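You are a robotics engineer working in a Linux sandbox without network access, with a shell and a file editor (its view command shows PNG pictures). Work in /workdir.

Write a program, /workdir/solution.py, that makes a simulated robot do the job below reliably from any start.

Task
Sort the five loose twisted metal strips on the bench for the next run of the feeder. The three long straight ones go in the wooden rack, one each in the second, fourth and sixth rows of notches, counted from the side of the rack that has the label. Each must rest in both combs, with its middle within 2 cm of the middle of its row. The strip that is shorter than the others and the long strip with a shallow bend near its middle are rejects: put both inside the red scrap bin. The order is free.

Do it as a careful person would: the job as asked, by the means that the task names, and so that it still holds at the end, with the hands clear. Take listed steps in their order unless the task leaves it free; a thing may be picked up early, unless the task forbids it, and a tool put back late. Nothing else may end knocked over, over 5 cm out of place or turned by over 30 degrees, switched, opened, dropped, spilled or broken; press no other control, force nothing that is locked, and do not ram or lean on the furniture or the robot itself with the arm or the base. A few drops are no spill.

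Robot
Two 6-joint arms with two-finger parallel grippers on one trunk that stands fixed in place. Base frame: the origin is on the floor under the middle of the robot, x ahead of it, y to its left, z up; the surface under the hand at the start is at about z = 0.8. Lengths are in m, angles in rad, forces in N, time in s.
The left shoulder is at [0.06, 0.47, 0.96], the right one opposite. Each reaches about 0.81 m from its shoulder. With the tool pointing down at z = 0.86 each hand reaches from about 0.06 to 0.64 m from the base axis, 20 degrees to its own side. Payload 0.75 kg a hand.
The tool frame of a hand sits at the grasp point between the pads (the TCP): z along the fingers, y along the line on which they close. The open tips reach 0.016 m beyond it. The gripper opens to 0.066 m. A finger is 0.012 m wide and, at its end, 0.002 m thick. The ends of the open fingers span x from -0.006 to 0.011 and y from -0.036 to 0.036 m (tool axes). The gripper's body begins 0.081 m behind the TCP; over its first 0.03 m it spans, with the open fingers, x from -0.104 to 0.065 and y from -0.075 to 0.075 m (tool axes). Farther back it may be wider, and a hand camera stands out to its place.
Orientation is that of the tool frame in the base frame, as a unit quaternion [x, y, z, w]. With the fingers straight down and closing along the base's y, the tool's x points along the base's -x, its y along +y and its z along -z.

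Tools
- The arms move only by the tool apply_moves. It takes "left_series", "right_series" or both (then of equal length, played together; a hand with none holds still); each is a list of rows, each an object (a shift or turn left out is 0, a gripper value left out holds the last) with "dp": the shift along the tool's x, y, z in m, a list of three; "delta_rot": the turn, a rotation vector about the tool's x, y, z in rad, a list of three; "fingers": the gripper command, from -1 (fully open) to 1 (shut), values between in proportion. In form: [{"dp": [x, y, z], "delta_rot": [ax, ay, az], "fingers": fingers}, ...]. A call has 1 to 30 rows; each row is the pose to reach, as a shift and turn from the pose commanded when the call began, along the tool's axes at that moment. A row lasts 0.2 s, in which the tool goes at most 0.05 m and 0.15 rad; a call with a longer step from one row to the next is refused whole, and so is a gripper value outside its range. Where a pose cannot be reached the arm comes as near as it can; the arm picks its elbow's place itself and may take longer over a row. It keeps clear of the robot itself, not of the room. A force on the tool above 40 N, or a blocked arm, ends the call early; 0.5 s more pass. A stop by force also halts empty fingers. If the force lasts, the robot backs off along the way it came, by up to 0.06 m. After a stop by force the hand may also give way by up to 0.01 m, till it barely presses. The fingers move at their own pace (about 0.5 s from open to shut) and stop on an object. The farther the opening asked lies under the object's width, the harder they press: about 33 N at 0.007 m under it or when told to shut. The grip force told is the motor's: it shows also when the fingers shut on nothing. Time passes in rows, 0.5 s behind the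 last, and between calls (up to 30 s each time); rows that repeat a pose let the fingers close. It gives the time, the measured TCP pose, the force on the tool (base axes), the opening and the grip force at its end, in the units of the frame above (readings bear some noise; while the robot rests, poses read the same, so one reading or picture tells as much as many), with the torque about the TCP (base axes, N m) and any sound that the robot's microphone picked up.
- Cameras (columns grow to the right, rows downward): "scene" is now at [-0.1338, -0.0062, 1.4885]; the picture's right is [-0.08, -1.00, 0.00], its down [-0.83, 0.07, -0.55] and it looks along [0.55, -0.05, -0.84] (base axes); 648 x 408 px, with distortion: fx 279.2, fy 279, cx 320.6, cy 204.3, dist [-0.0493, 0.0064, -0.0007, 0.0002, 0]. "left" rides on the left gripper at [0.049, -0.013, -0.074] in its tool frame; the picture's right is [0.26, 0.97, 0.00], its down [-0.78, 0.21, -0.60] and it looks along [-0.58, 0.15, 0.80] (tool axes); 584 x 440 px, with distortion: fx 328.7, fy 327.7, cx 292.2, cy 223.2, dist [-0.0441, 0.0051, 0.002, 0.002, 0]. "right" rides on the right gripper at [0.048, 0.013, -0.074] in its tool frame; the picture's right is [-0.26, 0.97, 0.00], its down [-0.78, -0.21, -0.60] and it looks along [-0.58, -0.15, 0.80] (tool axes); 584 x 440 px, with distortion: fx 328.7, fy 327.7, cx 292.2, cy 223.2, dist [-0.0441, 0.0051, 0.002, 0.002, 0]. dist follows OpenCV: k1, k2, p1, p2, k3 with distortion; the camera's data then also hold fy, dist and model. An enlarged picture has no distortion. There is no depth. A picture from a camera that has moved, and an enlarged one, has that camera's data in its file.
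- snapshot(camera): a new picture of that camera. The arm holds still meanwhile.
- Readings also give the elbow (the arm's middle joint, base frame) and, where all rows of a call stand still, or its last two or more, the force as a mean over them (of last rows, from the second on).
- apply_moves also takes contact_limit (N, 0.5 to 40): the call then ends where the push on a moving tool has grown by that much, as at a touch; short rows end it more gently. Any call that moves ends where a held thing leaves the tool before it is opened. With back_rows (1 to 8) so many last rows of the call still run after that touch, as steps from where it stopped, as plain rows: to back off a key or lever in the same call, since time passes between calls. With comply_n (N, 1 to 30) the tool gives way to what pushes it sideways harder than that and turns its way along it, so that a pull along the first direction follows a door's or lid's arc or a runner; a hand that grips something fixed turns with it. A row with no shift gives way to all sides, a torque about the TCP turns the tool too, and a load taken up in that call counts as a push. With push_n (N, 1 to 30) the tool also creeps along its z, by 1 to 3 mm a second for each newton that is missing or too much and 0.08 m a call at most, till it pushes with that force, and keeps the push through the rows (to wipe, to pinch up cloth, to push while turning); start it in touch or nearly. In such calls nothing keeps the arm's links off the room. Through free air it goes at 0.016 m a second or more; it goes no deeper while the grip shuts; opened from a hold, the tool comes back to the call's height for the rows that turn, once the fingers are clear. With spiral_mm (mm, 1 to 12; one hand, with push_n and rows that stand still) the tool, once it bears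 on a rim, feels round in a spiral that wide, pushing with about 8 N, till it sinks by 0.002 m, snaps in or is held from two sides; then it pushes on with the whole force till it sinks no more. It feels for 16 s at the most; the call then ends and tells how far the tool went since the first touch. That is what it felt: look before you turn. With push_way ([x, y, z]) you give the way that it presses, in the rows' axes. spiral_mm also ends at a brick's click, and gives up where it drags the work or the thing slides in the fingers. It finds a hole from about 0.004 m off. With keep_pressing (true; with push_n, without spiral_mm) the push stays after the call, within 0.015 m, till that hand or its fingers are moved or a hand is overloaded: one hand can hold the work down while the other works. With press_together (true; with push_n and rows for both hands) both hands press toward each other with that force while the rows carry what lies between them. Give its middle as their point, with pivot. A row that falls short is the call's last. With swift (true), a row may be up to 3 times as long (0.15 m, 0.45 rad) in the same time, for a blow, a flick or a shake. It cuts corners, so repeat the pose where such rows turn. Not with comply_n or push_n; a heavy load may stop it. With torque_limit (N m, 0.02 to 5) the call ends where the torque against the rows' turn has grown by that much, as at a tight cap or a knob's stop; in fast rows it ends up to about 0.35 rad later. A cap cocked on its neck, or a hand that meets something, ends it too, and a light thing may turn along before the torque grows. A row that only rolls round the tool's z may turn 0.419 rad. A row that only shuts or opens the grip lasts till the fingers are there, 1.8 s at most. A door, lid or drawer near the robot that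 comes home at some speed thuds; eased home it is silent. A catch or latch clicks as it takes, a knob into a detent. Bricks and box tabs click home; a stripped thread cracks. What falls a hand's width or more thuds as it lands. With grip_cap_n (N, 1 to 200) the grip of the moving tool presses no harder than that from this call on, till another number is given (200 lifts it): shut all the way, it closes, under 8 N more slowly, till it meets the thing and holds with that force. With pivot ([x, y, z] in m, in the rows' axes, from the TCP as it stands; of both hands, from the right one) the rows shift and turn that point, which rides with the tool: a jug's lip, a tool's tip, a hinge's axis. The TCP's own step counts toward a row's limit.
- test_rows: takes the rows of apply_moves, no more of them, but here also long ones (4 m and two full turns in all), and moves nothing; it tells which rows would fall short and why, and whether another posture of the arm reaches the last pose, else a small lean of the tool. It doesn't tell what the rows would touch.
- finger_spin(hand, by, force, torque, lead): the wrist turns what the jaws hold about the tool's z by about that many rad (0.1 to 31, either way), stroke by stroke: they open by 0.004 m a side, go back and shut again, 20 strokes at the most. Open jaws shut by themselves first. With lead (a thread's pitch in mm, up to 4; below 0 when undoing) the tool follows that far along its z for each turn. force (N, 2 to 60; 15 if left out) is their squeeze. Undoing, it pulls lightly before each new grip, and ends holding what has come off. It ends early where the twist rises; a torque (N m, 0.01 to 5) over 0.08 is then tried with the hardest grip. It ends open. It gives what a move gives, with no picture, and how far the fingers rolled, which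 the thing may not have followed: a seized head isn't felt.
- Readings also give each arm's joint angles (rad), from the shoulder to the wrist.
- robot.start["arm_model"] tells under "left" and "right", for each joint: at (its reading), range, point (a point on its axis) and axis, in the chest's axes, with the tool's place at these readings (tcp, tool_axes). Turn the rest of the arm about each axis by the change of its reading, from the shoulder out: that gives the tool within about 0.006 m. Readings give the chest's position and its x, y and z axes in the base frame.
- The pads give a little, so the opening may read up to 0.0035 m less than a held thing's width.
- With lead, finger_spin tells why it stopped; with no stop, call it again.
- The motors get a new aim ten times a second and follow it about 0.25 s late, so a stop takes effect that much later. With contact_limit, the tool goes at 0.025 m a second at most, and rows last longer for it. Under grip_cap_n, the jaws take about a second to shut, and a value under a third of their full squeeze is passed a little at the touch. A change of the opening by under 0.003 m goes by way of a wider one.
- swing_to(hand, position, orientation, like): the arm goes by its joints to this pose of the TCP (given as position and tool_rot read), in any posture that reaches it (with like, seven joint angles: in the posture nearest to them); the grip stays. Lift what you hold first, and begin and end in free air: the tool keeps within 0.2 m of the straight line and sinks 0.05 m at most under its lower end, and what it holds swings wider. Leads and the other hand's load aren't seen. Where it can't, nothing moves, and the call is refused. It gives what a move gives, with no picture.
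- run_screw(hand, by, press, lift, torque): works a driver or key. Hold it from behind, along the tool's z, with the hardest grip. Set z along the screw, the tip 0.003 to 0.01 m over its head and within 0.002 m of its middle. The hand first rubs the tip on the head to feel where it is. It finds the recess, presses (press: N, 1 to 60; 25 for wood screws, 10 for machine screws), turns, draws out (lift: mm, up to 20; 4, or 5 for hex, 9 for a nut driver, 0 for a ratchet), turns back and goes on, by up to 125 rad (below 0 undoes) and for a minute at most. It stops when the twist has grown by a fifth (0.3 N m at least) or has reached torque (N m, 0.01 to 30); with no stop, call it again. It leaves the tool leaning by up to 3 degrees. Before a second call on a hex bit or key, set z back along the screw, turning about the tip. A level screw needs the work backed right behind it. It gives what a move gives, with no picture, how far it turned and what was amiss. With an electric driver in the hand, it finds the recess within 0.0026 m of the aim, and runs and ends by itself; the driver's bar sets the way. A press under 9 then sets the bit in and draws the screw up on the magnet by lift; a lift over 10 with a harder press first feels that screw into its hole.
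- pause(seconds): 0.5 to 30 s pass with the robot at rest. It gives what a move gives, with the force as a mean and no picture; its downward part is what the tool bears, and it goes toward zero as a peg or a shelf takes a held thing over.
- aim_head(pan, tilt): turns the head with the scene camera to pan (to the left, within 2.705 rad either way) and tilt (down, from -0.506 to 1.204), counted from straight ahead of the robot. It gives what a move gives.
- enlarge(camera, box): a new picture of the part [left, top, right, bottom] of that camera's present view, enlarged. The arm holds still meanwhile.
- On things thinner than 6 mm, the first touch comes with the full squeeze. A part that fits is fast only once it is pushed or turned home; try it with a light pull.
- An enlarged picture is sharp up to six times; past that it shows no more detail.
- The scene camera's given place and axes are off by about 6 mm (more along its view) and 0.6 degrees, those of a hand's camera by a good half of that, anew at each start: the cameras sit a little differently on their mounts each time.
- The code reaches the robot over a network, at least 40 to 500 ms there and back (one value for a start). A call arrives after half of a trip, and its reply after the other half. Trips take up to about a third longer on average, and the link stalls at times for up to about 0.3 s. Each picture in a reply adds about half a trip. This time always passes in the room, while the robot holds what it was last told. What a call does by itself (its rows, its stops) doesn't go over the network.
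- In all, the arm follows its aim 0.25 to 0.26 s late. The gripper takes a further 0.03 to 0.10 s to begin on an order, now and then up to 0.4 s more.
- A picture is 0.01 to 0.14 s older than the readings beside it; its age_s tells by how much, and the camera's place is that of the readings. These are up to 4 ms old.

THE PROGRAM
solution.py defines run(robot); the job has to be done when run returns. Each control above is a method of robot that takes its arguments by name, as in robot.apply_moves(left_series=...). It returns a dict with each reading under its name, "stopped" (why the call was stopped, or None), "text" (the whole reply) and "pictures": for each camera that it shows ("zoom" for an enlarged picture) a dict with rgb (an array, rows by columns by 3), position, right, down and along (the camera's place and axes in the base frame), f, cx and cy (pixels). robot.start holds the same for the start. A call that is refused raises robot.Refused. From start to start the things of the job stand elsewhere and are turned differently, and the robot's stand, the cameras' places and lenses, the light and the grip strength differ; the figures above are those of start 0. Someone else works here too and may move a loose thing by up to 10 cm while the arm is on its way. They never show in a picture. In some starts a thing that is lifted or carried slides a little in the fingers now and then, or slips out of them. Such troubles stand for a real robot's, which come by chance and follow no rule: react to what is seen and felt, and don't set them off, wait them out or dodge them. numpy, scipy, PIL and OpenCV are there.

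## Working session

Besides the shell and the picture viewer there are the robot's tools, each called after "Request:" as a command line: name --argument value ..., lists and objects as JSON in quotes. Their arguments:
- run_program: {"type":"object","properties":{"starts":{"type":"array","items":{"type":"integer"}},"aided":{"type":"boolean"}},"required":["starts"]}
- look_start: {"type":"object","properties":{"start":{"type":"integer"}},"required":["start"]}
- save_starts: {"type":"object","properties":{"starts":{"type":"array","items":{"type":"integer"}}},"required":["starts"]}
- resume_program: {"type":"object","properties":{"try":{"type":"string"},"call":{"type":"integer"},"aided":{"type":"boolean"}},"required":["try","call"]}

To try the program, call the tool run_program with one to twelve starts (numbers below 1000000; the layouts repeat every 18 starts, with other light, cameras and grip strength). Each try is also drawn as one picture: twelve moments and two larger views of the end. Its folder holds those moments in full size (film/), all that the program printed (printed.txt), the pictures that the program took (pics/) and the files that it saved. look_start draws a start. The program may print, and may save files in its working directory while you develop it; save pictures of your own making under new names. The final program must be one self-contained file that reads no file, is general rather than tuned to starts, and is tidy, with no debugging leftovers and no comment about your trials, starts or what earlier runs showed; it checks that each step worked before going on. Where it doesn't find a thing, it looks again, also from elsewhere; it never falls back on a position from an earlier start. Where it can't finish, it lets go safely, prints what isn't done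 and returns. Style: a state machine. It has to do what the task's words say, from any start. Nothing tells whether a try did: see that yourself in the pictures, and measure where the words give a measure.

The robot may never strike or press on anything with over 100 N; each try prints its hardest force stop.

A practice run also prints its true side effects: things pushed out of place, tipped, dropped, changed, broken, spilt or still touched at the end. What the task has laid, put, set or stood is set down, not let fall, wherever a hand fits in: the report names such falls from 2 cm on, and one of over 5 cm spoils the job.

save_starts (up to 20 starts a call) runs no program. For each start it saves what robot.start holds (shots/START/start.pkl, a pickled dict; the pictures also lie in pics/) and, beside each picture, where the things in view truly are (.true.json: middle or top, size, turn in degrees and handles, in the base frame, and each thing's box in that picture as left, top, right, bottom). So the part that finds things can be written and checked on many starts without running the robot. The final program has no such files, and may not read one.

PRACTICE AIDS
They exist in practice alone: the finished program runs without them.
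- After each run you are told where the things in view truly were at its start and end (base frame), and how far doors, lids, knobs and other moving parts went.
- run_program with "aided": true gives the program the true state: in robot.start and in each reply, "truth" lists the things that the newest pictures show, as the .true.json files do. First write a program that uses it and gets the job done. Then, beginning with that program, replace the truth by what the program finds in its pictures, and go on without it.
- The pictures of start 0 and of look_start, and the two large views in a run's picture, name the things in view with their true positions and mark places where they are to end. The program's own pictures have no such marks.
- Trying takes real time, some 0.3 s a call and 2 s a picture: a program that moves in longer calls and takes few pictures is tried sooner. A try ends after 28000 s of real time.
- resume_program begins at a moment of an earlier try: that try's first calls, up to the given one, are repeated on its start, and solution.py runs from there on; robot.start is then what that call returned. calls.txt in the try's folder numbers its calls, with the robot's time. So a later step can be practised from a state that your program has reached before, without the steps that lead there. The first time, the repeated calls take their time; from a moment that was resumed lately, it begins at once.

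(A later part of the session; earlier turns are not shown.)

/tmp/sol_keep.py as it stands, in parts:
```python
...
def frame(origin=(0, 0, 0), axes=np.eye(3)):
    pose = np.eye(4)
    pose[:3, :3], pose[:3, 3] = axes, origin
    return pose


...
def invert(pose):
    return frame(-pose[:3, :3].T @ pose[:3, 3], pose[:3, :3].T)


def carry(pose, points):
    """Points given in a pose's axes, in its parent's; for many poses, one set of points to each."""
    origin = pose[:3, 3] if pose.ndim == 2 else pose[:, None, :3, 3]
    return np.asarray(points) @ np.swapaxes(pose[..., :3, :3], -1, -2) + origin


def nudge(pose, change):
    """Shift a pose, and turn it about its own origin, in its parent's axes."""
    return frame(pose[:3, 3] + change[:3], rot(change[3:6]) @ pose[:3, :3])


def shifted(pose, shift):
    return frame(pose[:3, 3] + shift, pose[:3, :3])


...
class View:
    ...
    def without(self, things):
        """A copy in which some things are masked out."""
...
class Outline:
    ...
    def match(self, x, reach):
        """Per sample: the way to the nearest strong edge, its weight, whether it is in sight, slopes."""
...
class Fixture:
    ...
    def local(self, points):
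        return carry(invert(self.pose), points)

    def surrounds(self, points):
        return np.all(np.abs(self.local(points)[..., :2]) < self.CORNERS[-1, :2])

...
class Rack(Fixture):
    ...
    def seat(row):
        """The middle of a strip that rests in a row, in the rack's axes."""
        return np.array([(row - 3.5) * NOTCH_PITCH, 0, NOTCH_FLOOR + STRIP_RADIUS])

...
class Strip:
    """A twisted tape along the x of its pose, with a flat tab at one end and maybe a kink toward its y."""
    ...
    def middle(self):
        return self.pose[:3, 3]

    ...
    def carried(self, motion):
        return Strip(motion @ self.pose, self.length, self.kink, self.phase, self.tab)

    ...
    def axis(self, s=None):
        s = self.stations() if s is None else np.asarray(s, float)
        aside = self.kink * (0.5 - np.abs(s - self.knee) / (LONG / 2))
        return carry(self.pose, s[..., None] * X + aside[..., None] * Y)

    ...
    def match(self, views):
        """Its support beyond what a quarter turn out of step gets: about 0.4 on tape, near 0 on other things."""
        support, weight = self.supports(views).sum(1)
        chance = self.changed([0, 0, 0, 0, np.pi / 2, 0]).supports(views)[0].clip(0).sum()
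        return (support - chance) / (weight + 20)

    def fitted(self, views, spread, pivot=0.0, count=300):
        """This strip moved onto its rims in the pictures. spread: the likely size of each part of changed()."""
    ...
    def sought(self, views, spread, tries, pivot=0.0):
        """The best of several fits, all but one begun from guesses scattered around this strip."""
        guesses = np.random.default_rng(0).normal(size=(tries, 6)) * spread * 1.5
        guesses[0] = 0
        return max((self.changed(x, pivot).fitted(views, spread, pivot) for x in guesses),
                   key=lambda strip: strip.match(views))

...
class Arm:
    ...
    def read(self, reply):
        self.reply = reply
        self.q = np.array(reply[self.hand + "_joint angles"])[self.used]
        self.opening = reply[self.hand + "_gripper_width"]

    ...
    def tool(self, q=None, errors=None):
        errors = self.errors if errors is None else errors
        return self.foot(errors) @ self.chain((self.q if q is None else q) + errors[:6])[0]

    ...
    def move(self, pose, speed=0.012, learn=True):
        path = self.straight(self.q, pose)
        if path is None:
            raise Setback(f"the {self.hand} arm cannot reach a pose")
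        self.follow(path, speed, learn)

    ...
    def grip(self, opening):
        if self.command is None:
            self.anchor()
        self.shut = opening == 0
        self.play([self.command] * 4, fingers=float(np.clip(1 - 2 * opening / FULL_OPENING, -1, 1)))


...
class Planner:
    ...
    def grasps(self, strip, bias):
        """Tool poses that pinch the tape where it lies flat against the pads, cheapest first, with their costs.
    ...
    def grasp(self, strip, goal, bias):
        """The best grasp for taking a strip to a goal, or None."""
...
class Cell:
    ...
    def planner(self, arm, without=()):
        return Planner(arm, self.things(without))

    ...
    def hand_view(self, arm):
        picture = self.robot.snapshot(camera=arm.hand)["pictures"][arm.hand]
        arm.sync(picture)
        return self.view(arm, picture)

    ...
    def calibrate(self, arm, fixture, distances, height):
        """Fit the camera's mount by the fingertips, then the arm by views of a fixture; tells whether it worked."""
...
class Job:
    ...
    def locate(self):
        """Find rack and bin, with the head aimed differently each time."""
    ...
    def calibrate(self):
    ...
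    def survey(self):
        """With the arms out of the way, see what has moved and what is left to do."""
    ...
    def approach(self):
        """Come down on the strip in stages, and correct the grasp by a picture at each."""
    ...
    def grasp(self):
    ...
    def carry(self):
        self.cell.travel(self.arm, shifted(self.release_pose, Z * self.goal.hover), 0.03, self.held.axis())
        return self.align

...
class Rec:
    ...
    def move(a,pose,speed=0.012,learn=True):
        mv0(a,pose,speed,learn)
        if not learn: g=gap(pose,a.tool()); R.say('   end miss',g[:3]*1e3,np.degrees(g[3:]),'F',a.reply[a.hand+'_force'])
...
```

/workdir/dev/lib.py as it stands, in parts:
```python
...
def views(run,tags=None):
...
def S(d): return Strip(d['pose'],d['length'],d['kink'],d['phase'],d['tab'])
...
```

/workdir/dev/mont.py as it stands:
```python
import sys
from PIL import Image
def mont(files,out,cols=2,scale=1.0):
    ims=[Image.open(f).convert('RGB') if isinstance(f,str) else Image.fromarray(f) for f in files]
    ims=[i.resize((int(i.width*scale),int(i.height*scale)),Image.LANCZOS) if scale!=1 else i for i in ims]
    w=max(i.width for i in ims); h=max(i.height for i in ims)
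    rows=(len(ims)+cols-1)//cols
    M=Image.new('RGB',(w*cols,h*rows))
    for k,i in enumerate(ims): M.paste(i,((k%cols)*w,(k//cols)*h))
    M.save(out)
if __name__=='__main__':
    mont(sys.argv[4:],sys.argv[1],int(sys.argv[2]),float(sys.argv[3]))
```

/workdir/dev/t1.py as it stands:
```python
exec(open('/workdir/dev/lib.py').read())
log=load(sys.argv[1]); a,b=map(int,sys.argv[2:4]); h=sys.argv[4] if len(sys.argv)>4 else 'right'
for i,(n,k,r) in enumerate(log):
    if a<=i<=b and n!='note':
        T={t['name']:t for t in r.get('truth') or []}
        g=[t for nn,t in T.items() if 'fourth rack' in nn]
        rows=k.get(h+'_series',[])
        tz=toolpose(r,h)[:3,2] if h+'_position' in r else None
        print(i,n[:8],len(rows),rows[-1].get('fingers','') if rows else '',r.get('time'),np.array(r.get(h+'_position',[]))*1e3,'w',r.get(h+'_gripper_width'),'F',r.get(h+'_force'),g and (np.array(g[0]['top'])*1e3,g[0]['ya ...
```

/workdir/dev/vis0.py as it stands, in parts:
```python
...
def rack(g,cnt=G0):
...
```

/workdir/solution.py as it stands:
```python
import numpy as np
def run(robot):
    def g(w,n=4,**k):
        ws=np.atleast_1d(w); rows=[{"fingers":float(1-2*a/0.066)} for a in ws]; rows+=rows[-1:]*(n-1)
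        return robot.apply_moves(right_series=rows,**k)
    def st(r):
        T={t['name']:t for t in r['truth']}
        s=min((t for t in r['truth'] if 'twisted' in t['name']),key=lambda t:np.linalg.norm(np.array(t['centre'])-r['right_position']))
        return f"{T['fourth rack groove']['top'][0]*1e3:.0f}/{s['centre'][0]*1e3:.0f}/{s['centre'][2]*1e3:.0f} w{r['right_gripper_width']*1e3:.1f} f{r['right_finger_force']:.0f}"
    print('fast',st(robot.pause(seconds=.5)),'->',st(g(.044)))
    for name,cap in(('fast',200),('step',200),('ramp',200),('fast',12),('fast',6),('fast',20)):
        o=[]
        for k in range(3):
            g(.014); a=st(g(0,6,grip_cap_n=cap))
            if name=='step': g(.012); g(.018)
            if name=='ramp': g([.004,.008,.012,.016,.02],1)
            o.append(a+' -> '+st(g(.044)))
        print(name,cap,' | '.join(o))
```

```bash
cd /workdir && for s in 1 3 9 16; do sed -n 1,22p runs/009_start$s/trace.txt | grep -v "carry \|choose\|survey\|locate" | cut -c1-170; echo; done; python dev/t1.py 009_start3 316 328 | cut -c1-120
```

```text
11 126s c21 calibrate off rack [-0.8 -2.8] bin [-0.5 -2.4] 
84 168s c3 approach sho(261,219,809 y95.5 p0) l BinGoal lean[0 0] h[-40.6  -1.6   8.9] y2 m0.44 Tsh(262,222,809 y95) 
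   end miss [-0.8  1.9 -0.2] [ 0.3 -0.  -0.5] F [-4.8, 6.2, 3.4]
92 178s c0 grasp w8.0 h[-42.6  -0.6   8.5] y1.5 p0.3 
97 178s c4 lift w8.0 h[-42.2  -0.5   8.9] y0.7 p0.5 m0.46 sho(259,222,838 y95.9 p0) Tsh(259,225,838 y96) 
102 188s c3 align w7.9 h[-42.   -0.9   8. ] y0.7 p-0.1 m0.48 sho(568,132,956 y99.6 p1) Tsh(568,135,957 y99) rel lean[26  4] z819 
   end miss [ 1.1 -0.4 -0.1] [-0.   0.   0.1] F [-10.1, 7.2, 2.9]
108 217s c0 lay sho(567,129,820 y99.8 p-0) 
121 232s c4 check_bin sho(568,132,813 y98.5 p0) Tsh(569,135,813 y99) 
130 253s c3 approach ben(373,120,809 y93.0 p-0) l BinGoal lean[20  0] h[-63.8  -6.6  14.1] y6 m0.37 Tbe(379,120,809 y90) 
   end miss [-0.5  0.5  0. ] [-0.1  0.   0.1] F [2.3, -3.1, 4.7]
141 263s c0 grasp w5.9 h[-64.3  -6.3  14.3] y6.1 p-1.2 
146 263s c2 lift w5.9 h[-66.   -3.8  18.8] y4.2 p-3.4 m0.35 ben(377,115,836 y95.3 p1) Tbe(380,116,840 y91) 
151 270s c4 align w5.8 h[-65.8  -7.6  13.4] y6.0 p1.0 m0.43 ben(561,98,972 y96.0 p-3) Tbe(569,100,971 y95) rel lean[25  5] z831 
   end miss [0.2 0.7 0.1] [ 0.1  0.1 -0.2] F [-0.2, -1.5, 4.1]

11 106s c20 calibrate off rack [3.5 0.4] bin [3.1 0.7] 
80 146s c3 approach sho(313,94,808 y84.6 p0) l BinGoal lean[  0 -14] h[-32.2  -4.5  20.3] y7 m0.44 Tsh(310,93,809 y84) 
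   end miss [ 0.5 -0.   0.4] [-0.1  0.1  0. ] F [2.8, -3.9, 4.6]
88 156s c0 grasp w5.8 h[-32.   -5.   20.7] y7.1 p-14.7 
93 156s c3 lift w5.8 h[-32.   -4.9  20.9] y7.6 p-14.0 m0.45 sho(313,97,836 y84.3 p-0) Tsh(310,96,838 y84) 
98 164s c4 align w5.7 h[-30.9  -4.3  23.7] y7.2 p-17.4 m0.52 sho(630,112,965 y91.9 p3) Tsh(625,113,967 y90) rel lean[ 27 -16] z830 
   end miss [-0.2 -0.4 -1.4] [ 0.3 -0.1 -0.2] F [3.9, -0.9, 5.7]
104 190s c0 lay sho(629,110,829 y90.0 p0) 
116 212s c3 check_bin sho(625,109,813 y87.5 p0) Tsh(622,108,813 y88) 
127 231s c2 approach ben(407,81,808 y85.4 p-0) l BinGoal lean[  4 -14] h[-60.9  -5.4  28.7] y5 m0.35 Tbe(408,78,809 y82) 
   end miss [-0.5  0.5 -0.8] [ 0.2  0.3 -0.2] F [1.7, -1.5, 5.1]
135 241s c0 grasp w6.1 h[-61.7  -4.6  27.9] y5.2 p-14.7 
140 241s c3 lift w6.1 h[-59.7  -3.6  27.7] y3.9 p-14.3 m0.39 ben(408,82,835 y86.7 p-0) Tbe(410,79,835 y84) 
145 249s c3 align w5.7 h[-61.5  -5.   29.2] y4.5 p-15.4 m0.42 ben(626,79,963 y90.1 p2) Tbe(629,80,964 y88) rel lean[ 25 -14] z833 
   end miss [1.1 0.8 1.8] [0.  0.2 0.3] F [3.5, 0.0, 5.6]

11 112s c19 calibrate off rack [-1.4 -1.1] bin [-1.5 -0.8] 
84 145s c6 inspect sho(269,207,810 y102.4 p-0) m0.38 LOOSE Tsh(275,195,809 y102) 
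94 162s c6 inspect str(473,-332,809 y89.9 p-0) m0.46 LOOSE Ttw(474,-330,809 y90) 
104 177s c6 inspect str(362,-328,809 y89.9 p-0) m0.46 LOOSE Ttw(364,-326,809 y90) 
114 192s c7 inspect str(303,-315,809 y89.9 p-0) m0.47 LOOSE Ttw(304,-313,809 y90) 
124 213s c3 approach sho(270,207,811 y102.1 p0) l BinGoal lean[  0 -14] h[-9.7 -0.1  4.7] y0 m0.42 Tsh(275,195,809 y102) 
   end miss [ 0.3  0.6 -0.3] [ 0.1 -0.2 -0.1] F [3.3, -2.2, 6.6]
132 222s c0 grasp w7.5 h[-9.1  0.4  4.6] y0.4 p14.6 
137 222s c2 lift w7.5 h[ 6.1 -0.2  9.7] y1.4 p14.8 m0.42 sho(271,192,839 y101.1 p0) Tsh(273,195,838 y101) 
142 228s c4 align w6.6 h[ 6.4 -0.1  9.5] y3.4 p19.9 m0.61 sho(633,72,955 y75.6 p5) Tsh(634,73,955 y75) rel lean[ 25 -26] z819 

11 106s c20 calibrate off rack [-2.   1.6] bin [-2.5  1.8] 
81 144s c3 approach sho(291,29,808 y81.9 p-0) l BinGoal lean[  0 -14] h[-31.   -3.7  19.7] y6 m0.39 Tsh(293,28,809 y82) 
   end miss [1.3 0.2 0.6] [-0.1 -0.2 -0.4] F [2.3, -1.6, 6.7]
89 153s c0 grasp w5.2 h[-31.1  -4.8  20.4] y5.8 p-14.7 
94 153s c3 lift w5.2 h[-29.8  -4.7  23. ] y7.7 p-14.4 m0.43 sho(290,31,831 y80.4 p0) Tsh(292,30,835 y80) 
99 161s c3 align w5.2 h[-31.8  -4.2  24.3] y7.2 p-16.8 m0.52 sho(623,110,957 y91.7 p2) Tsh(622,109,960 y90) rel lean[ 26 -15] z829 
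   end miss [0.1 0.1 0.3] [-0.1  0.   0.2] F [4.0, -1.2, 5.6]
105 184s c0 lay sho(624,112,831 y90.4 p-0) 
116 196s c3 check_bin sho(619,115,813 y88.7 p0) Tsh(623,111,813 y89) 
124 213s c3 approach ben(401,82,809 y89.8 p0) l BinGoal lean[  4 -14] h[-59.2  -1.7  27.3] y2 m0.35 Tbe(408,78,809 y87) 
   end miss [ 1.3 -0.9  0.3] [ 0.1 -0.1  0. ] F [-10.9, 9.5, 1.4]
132 223s c0 grasp w5.7 h[-58.4  -3.   27.1] y2.4 p-14.8 
137 223s c2 lift w5.7 h[-50.3  -5.   26. ] y5.5 p-14.8 m0.37 ben(399,88,836 y86.5 p0) Tbe(406,77,837 y84) 
142 229s c3 align w5.4 h[-42.   -3.3  27. ] y5.3 p-15.5 m0.36 ben(626,91,967 y90.3 p1) Tbe(630,71,972 y87) rel lean[ 26 -14] z832 
   end miss [ 0.9  0.9 -0.2] [ 0.  -0.1  0.1] F [-5.1, 2.7, 4.2]

316 apply_mo 4 0.21212121212121215 570.0 [ 387.8 -385.7  885.7] w 0.0257 F [5.8, 2.2, -4.9] (array([ 641., -316.,  824.]
317 apply_mo 6  572.1 [ 392.  -386.2  832.6] w 0.0257 F [0.7, 0.3, 5.3] (array([ 641., -316.,  824.]), -100.0) []
318 apply_mo 4  573.8 [ 389.6 -386.   833.9] w 0.0257 F [-2.5, -2.8, -8.4] (array([ 641., -316.,  824.]), -100.0) []
319 apply_mo 4  575.4 [ 390.2 -384.5  834.9] w 0.0257 F [1.0, -0.4, -8.7] (array([ 641., -316.,  824.]), -100.0) []
320 apply_mo 4  576.9 [ 390.  -385.2  838.5] w 0.0257 F [-0.6, 0.2, -7.7] (array([ 641., -316.,  824.]), -100.0) []
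321 apply_mo 4  578.5 [ 391.9 -387.1  838.5] w 0.0257 F [-2.1, -2.5, -7.2] (array([ 641., -316.,  824.]), -100.0) []
322 apply_mo 4  580.1 [ 391.5 -385.9  838.7] w 0.0257 F [0.2, -0.5, -9.7] (array([ 641., -316.,  824.]), -100.0) []
323 apply_mo 4  581.6 [ 390.2 -385.1  837.1] w 0.0257 F [-12.0, -3.2, 1.1] (array([ 641., -316.,  824.]), -100.0) []
324 snapshot 0  None [] w None F None (array([ 641., -316.,  824.]), -100.0) ['right']
326 apply_mo 5  585.1 [ 394.  -384.3  817.1] w 0.027 F [-14.2, -2.3, 15.9] (array([ 641., -316.,  824.]), -100.0) []
327 apply_mo 4 0.5757575757575757 586.8 [ 391.8 -384.5  816.6] w 0.0151 F [-12.6, -2.1, 18.8] (array([ 641., -316.,  824
328 apply_mo 6  588.1 [ 394.7 -384.7  817.8] w 0.0172 F [-0.5, -0.9, 0.5] (array([ 641., -316.,  824.]), -100.0) []
```

```bash
cd /workdir && cat > dev/x1.py <<'EOF'

def run(robot):
    class Rec:
        def __init__(s): s.start=robot.start; s.Refused=robot.Refused; s.cap=None
        def __getattr__(s,n):
            def call(**k):
                if n=='apply_moves' and s.cap: k['grip_cap_n']=s.cap; s.cap=None
                r=getattr(robot,n)(**k); s.truth=r.get('truth'); return r
            return call
    R=Rec(); j=Job(R); c=j.cell
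    j.locate(); c.calibrate(c.right,c.rack,(0.2,0.36),0.94); j.calibrated=True; j.survey()
    a=j.arm=c.right; out={}
    def near(): return np.array(min((t for t in R.truth if 'twisted' in t['name']),key=lambda t:np.linalg.norm(np.array(t['centre'])-a.tool()[:3,3]))['centre'])
    j.strip=sorted([s for s in c.loose if s.kind=='straight'],key=lambda s:s.middle[0])[0]
    for k in range(36):
        cap=(200,10)[k%2]
        try:
            j.ignored=[j.strip]; j.grasp_pose=c.planner(a,j.ignored).grasps(j.strip,lambda t:0)[0][0]
            j.approach(); R.cap=cap; j.grasp(); w0=a.opening; R.truth=robot.pause(seconds=15)['truth']
            h=j.held; 
            a.move(shifted(j.grasp_pose,Z*.013)); a.move(shifted(j.grasp_pose,Z*.001),.005,learn=False); w1=a.opening; f=a.reply['right_finger_force']; p=near()
            a.grip(.044); d=(near()-p)*1e3
            out.setdefault(cap,[]).append(f"{w0*1e3:.1f}>{w1*1e3:.1f}:{d[0]:.0f}")
            a.move(shifted(j.grasp_pose,Z*.08),.03); v=[c.hand_view(a)]
            j.strip=h.carried(j.grasp_pose); j.strip=j.strip.carried(frame(X*d[0]/1e3)).sought(v,np.array(Strip.SIGHTED)*[1,1,1,1,2,.1],6); c.loose.append(j.strip)
        except Setback as e:
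            print(k,e); break
    for k in out: print(k,' '.join(out[k]))
EOF
cat src/[a-z]_*.py dev/x1.py > solution.py
```

```text
(no output)
```

Request:
run_program --starts '[1,16]' --aided true

```text
start 1: the program ran to its end; ended at 196 s after 82 calls; force stops 1, the hardest at 40 N; side effects: spare is still touched; picture: runs/012_start1/film.png
truly, at the start (base frame, m): twisted metal strip middle [0.443, -0.334, 0.809], turned -90.0 degrees; sixth rack groove top [0.64, -0.28, 0.824], turned -90.0 degrees; twisted metal strip middle [0.338, -0.329, 0.809], turned -90.0 degrees; fourth rack groove top [0.58, -0.28, 0.824], turned -90.0 degrees; twisted metal strip middle [0.231, -0.327, 0.809], turned -90.0 degrees; second rack groove top [0.52, -0.28, 0.824], turned -90.0 degrees; short twisted strip middle [0.262, 0.222, 0.809], turned 95.0 degrees; red scrap bin middle [0.522, 0.084, 0.862], turned -170.0 degrees; bent twisted strip middle [0.379, 0.12, 0.809], turned -90.0 degrees; second tube brush tuft middle [0.471, 0.402, 0.814], slid to -0.0 (shut 0.0, open 0.002); first tube brush tuft middle [0.479, 0.402, 0.814], slid to -0.0 (shut 0.0, open 0.002); red emergency stop middle [0.628, 0.458, 0.892], slid to 0.0 (shut 0.0, open 0.008); third tube brush tuft middle [0.471, 0.402, 0.806], slid to -0.0 (shut 0.0, open 0.002); fourth tube brush tuft middle [0.479, 0.402, 0.806], slid to -0.0 (shut 0.0, open 0.002); black lift switch middle [0.628, 0.525, 0.876], turned to 0.0 degrees (shut 0.0, open 60.0); brass push rod middle [0.524, 0.55, 0.81], turned -89.0 degrees
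truly, at the end (base frame, m): twisted metal strip middle [0.443, -0.334, 0.809], turned -90.0 degrees; sixth rack groove top [0.64, -0.28, 0.824], turned -90.0 degrees; twisted metal strip middle [0.338, -0.329, 0.809], turned -90.0 degrees; fourth rack groove top [0.58, -0.28, 0.824], turned -90.0 degrees; twisted metal strip middle [0.233, -0.328, 0.809], turned -92.0 degrees; second rack groove top [0.52, -0.28, 0.824], turned -90.0 degrees; short twisted strip middle [0.262, 0.222, 0.809], turned 95.0 degrees; red scrap bin middle [0.522, 0.084, 0.862], turned -170.0 degrees; bent twisted strip middle [0.379, 0.12, 0.809], turned -90.0 degrees; wooden strip rack middle [0.565, -0.28, 0.816], turned -90.0 degrees; pliers middle [0.571, -0.533, 0.808], turned 0.0 degrees; second tube brush tuft middle [0.471, 0.402, 0.814], slid to -0.0 (shut 0.0, open 0.002); first tube brush tuft middle [0.479, 0.402, 0.814], slid to -0.0 (shut 0.0, open 0.002); third tube brush tuft middle [0.471, 0.402, 0.806], slid to -0.0 (shut 0.0, open 0.002); fourth tube brush tuft middle [0.479, 0.402, 0.806], slid to -0.0 (shut 0.0, open 0.002); red emergency stop middle [0.628, 0.458, 0.892], slid to 0.0 (shut 0.0, open 0.008)
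truly, parts that move: second tube brush tuft slides from 0 (shut) to 2 (open) mm: -0 at the start, -0 to -0 on the way, -0 at the end; first tube brush tuft slides from 0 (shut) to 2 (open) mm: -0 at the start, -0 to -0 on the way, -0 at the end; red emergency stop slides from 0 (shut) to 8 (open) mm: 0 at the start, 0 to 0 on the way, 0 at the end; third tube brush tuft slides from 0 (shut) to 2 (open) mm: -0 at the start, -0 to -0 on the way, -0 at the end; fourth tube brush tuft slides from 0 (shut) to 2 (open) mm: -0 at the start, -0 to -0 on the way, -0 at the end; black lift switch turns from 0 (shut) to 60 (open) degrees: 0 at the start, 0 to 0 on the way, 0 at the end
2 the right arm stopped: stopped in row 1 (right hand): the force on the tool passed its limit at 40 N (the readings are from after the stop); the commanded pose is now the measured one
200 7.7>7.6:0
10 7.9>7.8:1

start 16: the program ran to its end; ended at 1545 s after 624 calls; force stops 0; side effects: none; picture: runs/012_start16/film.png
truly, at the start (base frame, m): twisted metal strip middle [0.475, -0.378, 0.809], turned -90.0 degrees; sixth rack groove top [0.69, -0.33, 0.824], turned -90.0 degrees; twisted metal strip middle [0.361, -0.383, 0.809], turned -90.0 degrees; fourth rack groove top [0.63, -0.33, 0.824], turned -90.0 degrees; twisted metal strip middle [0.293, -0.379, 0.809], turned -90.0 degrees; second rack groove top [0.57, -0.33, 0.824], turned -90.0 degrees; short twisted strip middle [0.293, 0.028, 0.809], turned -98.0 degrees; red scrap bin middle [0.57, 0.07, 0.862], turned 0.0 degrees; bent twisted strip middle [0.408, 0.078, 0.809], turned -93.0 degrees; second tube brush tuft middle [0.521, 0.352, 0.814], slid to -0.0 (shut 0.0, open 0.002); first tube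 brush tuft middle [0.529, 0.352, 0.814], slid to -0.0 (shut 0.0, open 0.002); third tube brush tuft middle [0.521, 0.352, 0.806], slid to -0.0 (shut 0.0, open 0.002); brass push rod middle [0.574, 0.5, 0.81], turned -89.0 degrees; red emergency stop middle [0.678, 0.408, 0.892], slid to 0.0 (shut 0.0, open 0.008); black lift switch middle [0.678, 0.475, 0.876], turned to 0.0 degrees (shut 0.0, open 60.0); green feed button middle [0.678, 0.54, 0.87], slid to -0.0 (shut 0.0, open 0.005)
truly, at the end (base frame, m): twisted metal strip middle [0.475, -0.378, 0.809], turned -90.0 degrees; sixth rack groove top [0.69, -0.33, 0.824], turned -90.0 degrees; twisted metal strip middle [0.361, -0.383, 0.809], turned -90.0 degrees; fourth rack groove top [0.63, -0.33, 0.824], turned -90.0 degrees; twisted metal strip middle [0.296, -0.371, 0.809], turned -104.0 degrees; second rack groove top [0.57, -0.33, 0.824], turned -90.0 degrees; short twisted strip middle [0.293, 0.028, 0.809], turned -98.0 degrees; red scrap bin middle [0.57, 0.07, 0.862], turned 0.0 degrees; bent twisted strip middle [0.408, 0.078, 0.809], turned -93.0 degrees; wooden strip rack middle [0.615, -0.33, 0.816], turned -90.0 degrees; pliers middle [0.621, -0.583, 0.808], turned 0.0 degrees; second tube brush tuft middle [0.521, 0.352, 0.814], slid to -0.0 (shut 0.0, open 0.002); first tube brush tuft middle [0.529, 0.352, 0.814], slid to -0.0 (shut 0.0, open 0.002); third tube brush tuft middle [0.521, 0.352, 0.806], slid to -0.0 (shut 0.0, open 0.002); marker pen middle [0.34, 0.75, 0.809], turned -90.0 degrees; brass push rod middle [0.574, 0.5, 0.81], turned -89.0 degrees
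truly, parts that move: second tube brush tuft slides from 0 (shut) to 2 (open) mm: -0 at the start, -0 to -0 on the way, -0 at the end; first tube brush tuft slides from 0 (shut) to 2 (open) mm: -0 at the start, -0 to -0 on the way, -0 at the end; third tube brush tuft slides from 0 (shut) to 2 (open) mm: -0 at the start, -0 to -0 on the way, -0 at the end; red emergency stop slides from 0 (shut) to 8 (open) mm: 0 at the start, 0 to 0 on the way, 0 at the end; black lift switch turns from 0 (shut) to 60 (open) degrees: 0 at the start, 0 to 0 on the way, 0 at the end; green feed button slides from 0 (shut) to 5 (open) mm: -0 at the start, -0 to -0 on the way, -0 at the end; black pusher bar slides from 0 (shut) to 68 (open) mm: 0 at the start, 0 to 0 on the way, 0 at the end
200 7.9>7.6:-1 7.4>7.3:1 7.3>7.2:0 7.6>7.5:0 7.3>7.3:0 7.3>7.3:0 7.1>7.1:0 7.3>7.3:0 7.2>7.2:-1 7.5>7.5:0 7.7>7.6:0 7.5>7.3:0 7.2>7.1:0 7.8>7.5:-1 7.3>7.3:0 7.4>7.4:0 7.1>7.0:0 7.2>7.4:-1
10 7.8>7.8:2 7.5>7.4:-1 7.6>7.5:0 7.5>7.4:0 7.9>7.9:-1 7.5>7.5:0 8.0>7.8:-2 7.8>7.8:0 7.4>7.4:0 7.8>7.8:0 7.5>7.5:0 7.5>7.5:-1 7.6>7.5:-1 7.6>7.5:0 7.9>7.6:0 7.5>7.5:0 7.6>7.6:0 7.8>7.5:0
```

```bash
cd /workdir; tail -22 runs/012_start1/calls.txt | tr '\n' ';'; ls runs/012_start1 runs/012_start1/pics | tail -8; python dev/t1.py 009_start1 273 292 | cut -c1-100
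```

```text
61 143.5 s snapshot;62 146.6 s apply_moves;63 148.6 s apply_moves;64 150.0 s apply_moves;65 151.8 s apply_moves;66 153.6 s apply_moves;67 169.4 s pause;68 171.0 s apply_moves;69 172.6 s apply_moves;70 175.2 s apply_moves;71 177.5 s apply_moves;72 177.8 s snapshot;73 180.5 s apply_moves;74 180.8 s snapshot;75 184.4 s apply_moves;76 186.8 s apply_moves;77 188.1 s apply_moves;78 188.4 s snapshot;79 191.3 s apply_moves;80 193.1 s apply_moves;81 194.3 s apply_moves;82 195.4 s apply_moves;077_right.json
077_right.png
090_right.json
090_right.png
093_right.json
093_right.png
097_right.json
097_right.png
273 apply_mo 22  490.6 [ 235.9 -334.9  899.8] w 0.0658 F [2.2, -0.7, 5.7] (array([ 580., -280.,  824
274 apply_mo 2  491.9 [ 233.7 -334.3  897.6] w 0.0658 F [1.5, 1.5, 6.3] (array([ 580., -280.,  824.]
275 snapshot 0  None [] w None F None (array([ 580., -280.,  824.]), -90.0) ['right']
277 apply_mo 4 0.21212121212121215 495.9 [ 233.  -334.8  896.5] w 0.0256 F [-0.5, -2.9, 3.1] (array(
278 apply_mo 7  498.4 [ 233.6 -336.3  845.3] w 0.0256 F [-0.1, 2.5, 7.4] (array([ 580., -280.,  824.
279 apply_mo 2  499.6 [ 235.3 -337.3  846. ] w 0.0256 F [1.6, -1.6, -8.5] (array([ 580., -280.,  824
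280 apply_mo 2  500.9 [ 232.9 -337.9  846.2] w 0.0256 F [5.0, 2.3, -4.9] (array([ 580., -280.,  824.
281 snapshot 0  None [] w None F None (array([ 580., -280.,  824.]), -90.0) ['right']
283 apply_mo 6  504.8 [ 234.8 -333.6  818.2] w 0.0256 F [1.9, 1.6, 7.7] (array([ 580., -280.,  824.]
284 apply_mo 4 0.5757575757575757 506.6 [ 234.3 -333.9  817.5] w 0.014 F [1.2, 0.6, 3.7] (array([ 58
285 apply_mo 2  508.0 [ 232.5 -335.4  816. ] w 0.014 F [1.3, 1.9, 7.5] (array([ 580., -280.,  824.])
286 apply_mo 4 1.0 509.9 [ 231.3 -335.9  815.8] w 0.0077 F [-1.1, 0.8, 7.8] (array([ 580., -280.,  8
287 apply_mo 5  511.8 [ 232.5 -336.8  844.8] w 0.0077 F [-1.3, 0.5, -11.5] (array([ 580., -280.,  82
288 snapshot 0  None [] w None F None (array([ 580., -280.,  824.]), -90.0) ['right']
290 enlarge 0  None [] w None F None (array([ 580., -280.,  824.]), -90.0) ['zoom']
292 apply_mo 21  521.8 [ 521.7 -294.8  870. ] w 0.0077 F [4.0, 0.6, 5.8] (array([ 580., -280.,  824.
```

View /workdir/runs/009_start3/film.png

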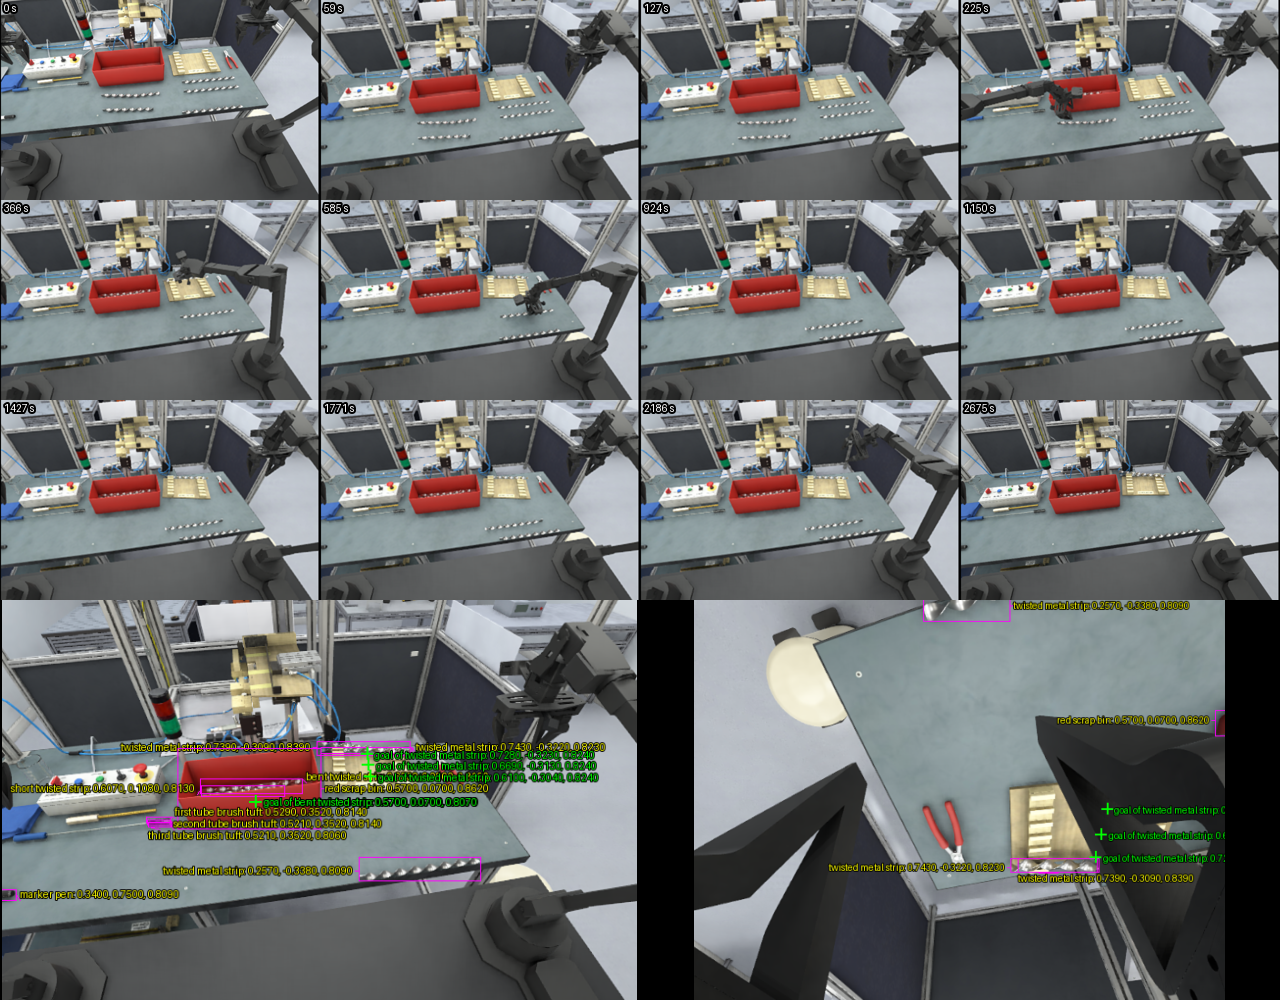

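```bash
cd /workdir && cat > dev/i1.py <<'EOF'
exec(open('/workdir/dev/lib.py').read())
def tl(v,s):
    T=v.extra['truth']; t=min((t for t in T if 'twisted' in t['name']),key=lambda t:np.linalg.norm(t['centre']-s.middle))
    g=[t for t in T if 'fourth rack' in t['name']][0]; a=np.radians(g['yaw']+90)
    d=rot(-Z*a)@(np.array(t['centre'])-g['top']); return f"T({(d[0]*1e3+30)%60-30:.0f},{d[1]*1e3:.0f},{d[2]*1e3-9:.0f} y{(t['yaw']-g['yaw']+90)%180-90:.0f})"
def rel(rack,s):
    r=rack.local(s.axis([-COMB_Y,COMB_Y])); row=min(ROWS,key=lambda k:abs(rack.seat(k)[0]-r[:,0].mean())); d=(r-rack.seat(row))*1e3
    return f"r{row} x{np.round(d[:,0],1)} z{np.round(d[:,2],1)} y{d[:,1].mean():.0f}"
for run in sys.argv[1:]:
    V=views(run,['inspect'])[:12]
    for h,z in zip(V[::2],V[1::2]):
        s=S(h.extra['strip'])
        if not h.rack.surrounds(s.middle): continue
        a=s.sought([h,z],Strip.LAID,8).fitted([h,z],Strip.STILL); o=[]
        for v in(h,z):
            f=v.rack.fit(v.without([s]),lambda x:nudge(v.pose,x),np.diag(np.r_[[.003]*3,[.004]*3]**2),1000)
            if f: 
                p=nudge(v.pose,f.x); o.append(f"{f.share:.2f}"+str(np.round((carry(p@invert(v.pose),s.middle)-s.middle)*1e3,1))); v.pose=p
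        b=s.sought([h,z],Strip.LAID,8).fitted([h,z],Strip.STILL)
        print(tl(h,s),rel(h.rack,a),f'{a.match([h,z]):.2f} |',rel(h.rack,b),f'{b.match([h,z]):.2f}',*o)
EOF
OMP_NUM_THREADS=1 python dev/i1.py 009_start1 009_start3 009_start9 009_start16
```

```text
T(-1,-1,0 y0) r6 x[ 0.6 -0.8] z[-1.2 -0.5] y1 0.43 | r6 x[ 0.1 -0.2] z[-0.8 -0.6] y1 0.43 0.78[-0.3 -0.   0.3] 0.74[-1.   0.6  1.2]
T(1,1,0 y0) r4 x[0.5 1. ] z[-0.3 -0.4] y-1 0.43 | r4 x[1.  1.4] z[-0.4 -0.2] y-1 0.45 0.67[ 0.2 -0.3  0.4] 0.71[-0.4  0.4  0.9]
T(-1,-2,0 y0) r2 x[15.1 14.2] z[-0.6  0.8] y-2 -0.12 | r2 x[-5.3 -6.9] z[4.6 6.5] y-3 0.27 0.63[14.3 -0.3 -0.1] 0.72[-16.1   0.    0.6]
T(-1,0,0 y0) r6 x[ 0.2 -1.3] z[-1.6 -0.1] y2 0.42 | r6 x[-0.2 -0.9] z[-0.5  0.2] y2 0.45 0.78[0.2 0.3 0.3] 0.79[-0.4  0.6  1.1]
T(0,1,0 y0) r4 x[-0.1 -1.1] z[-0.9  0.1] y-1 0.44 | r4 x[-0.1 -0.7] z[-0.6  0.3] y-1 0.46 0.74[-0.   0.2  0.2] 0.75[-0.4  0.6  1.1]
T(0,2,0 y0) r2 x[-1.8 -2.3] z[-0.7  0.6] y0 0.35 | r2 x[-0.6 -0.4] z[-0.8  0.6] y1 0.49 0.74[ 1.4 -0.  -0.1] 0.73[0.6 0.7 1.2]
T(-0,1,1 y1) r6 x[-1.4 -5.3] z[1.8 4. ] y1 0.45 | r6 x[-0.5 -3.2] z[1.5 3. ] y1 0.46 0.79[-0.1  0.6  0.1] 0.87[-0.2  0.3  0.8]
T(12,4,6 y-7) r6 x[ 1.4 24.1] z[1.9 7.8] y2 0.44 | r6 x[ 1.1 23.4] z[2.8 8.9] y2 0.46 0.83[0.1 0.4 0.2] 0.86[-0.2  0.7  1.1]
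T(16,1,-9 y-9) r6 x[ 8.2 30.7] z[ -3.4 -18.9] y-9 0.30 | r6 x[ 3.3 30.8] z[  0.8 -18.3] y-9 0.35 0.90[-0.1  0.3  0.7] 0.85[-0.1  0.7  0.9]
T(3,1,10 y2) r6 x[ 4.5 -3. ] z[19.9 -0.3] y0 0.18 | r6 x[ 7.3 -2.3] z[20.5  0.8] y0 0.38 0.77[2.  0.4 0.2] 0.83[2.1 0.2 0.8]
T(15,2,-9 y-8) r6 x[ 3.5 27.9] z[ -0.4 -18.3] y-11 0.32 | r6 x[ 3.1 27.3] z[  0.4 -17.5] y-11 0.33 0.90[-0.2  0.3  0.5] 0.86[-0.3  0.7  1. ]
T(15,2,-9 y-8) r6 x[ 2.6 27.3] z[  0.3 -18.1] y-11 0.32 | r6 x[ 3.3 27.5] z[  0.3 -18. ] y-11 0.33 0.89[0.1 0.1 0.6] 0.86[-0.3  0.7  1. ]
T(-1,1,0 y0) r6 x[-1.2 -1.4] z[0.1 1.3] y1 0.44 | r6 x[-1.1 -2. ] z[0.3 2.5] y1 0.45 0.87[ 0.2 -0.  -0.1] 0.74[-0.5  0.7  1.2]
T(1,0,0 y0) r4 x[1.1 2.4] z[ 0.1 -0.4] y0 0.50 | r4 x[-0.2  1.8] z[1.4 0. ] y0 0.51 0.77[-0.4 -0.1 -0.1] 0.73[-1.   0.3  1. ]
T(-1,1,0 y0) r6 x[-0.5 -0.8] z[-0.8 -0.5] y-1 0.44 | r6 x[-0.3  0.4] z[-0.8 -1. ] y-1 0.45 0.74[ 0.2  0.2 -0.4] 0.84[-0.5  0.5  1.1]
T(0,0,0 y0) r4 x[0.4 1.5] z[-1.1 -0.7] y-1 0.50 | r4 x[-0.  1.] z[-0.3  0.3] y-1 0.52 0.75[ 0.3  0.1 -0.1] 0.80[-0.4  0.5  0.9]
T(-0,1,0 y0) r2 x[7.2 4.8] z[-0.5  2. ] y-0 0.04 | r2 x[ 0.1 -0.2] z[-0.4  0.6] y-0 0.48 0.82[-7.  -1.3 -0.5] 0.80[-7.4 -0.9  0.7]
T(-1,1,0 y0) r6 x[ 0.2 -2.6] z[-1.3  0.8] y3 0.42 | r6 x[ 0.6 -1.4] z[-1.1  0.5] y3 0.44 0.74[0.4 0.1 0.3] 0.82[-0.5  0.6  1.1]
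T(0,0,0 y0) r4 x[ 0.7 -0.1] z[-1.   0.1] y-1 0.48 | r4 x[0.7 0.4] z[-0.5  0.2] y-1 0.50 0.73[ 0.  -0.   0.4] 0.79[-0.4  0.6  1.1]
T(-0,4,0 y0) r2 x[0.1 0.1] z[-0.5  0.9] y1 0.41 | r2 x[0.9 1.5] z[-0.3  0.2] y1 0.46 0.84[ 0.8  0.1 -0.5] 0.80[0.2 0.5 0.8]
```

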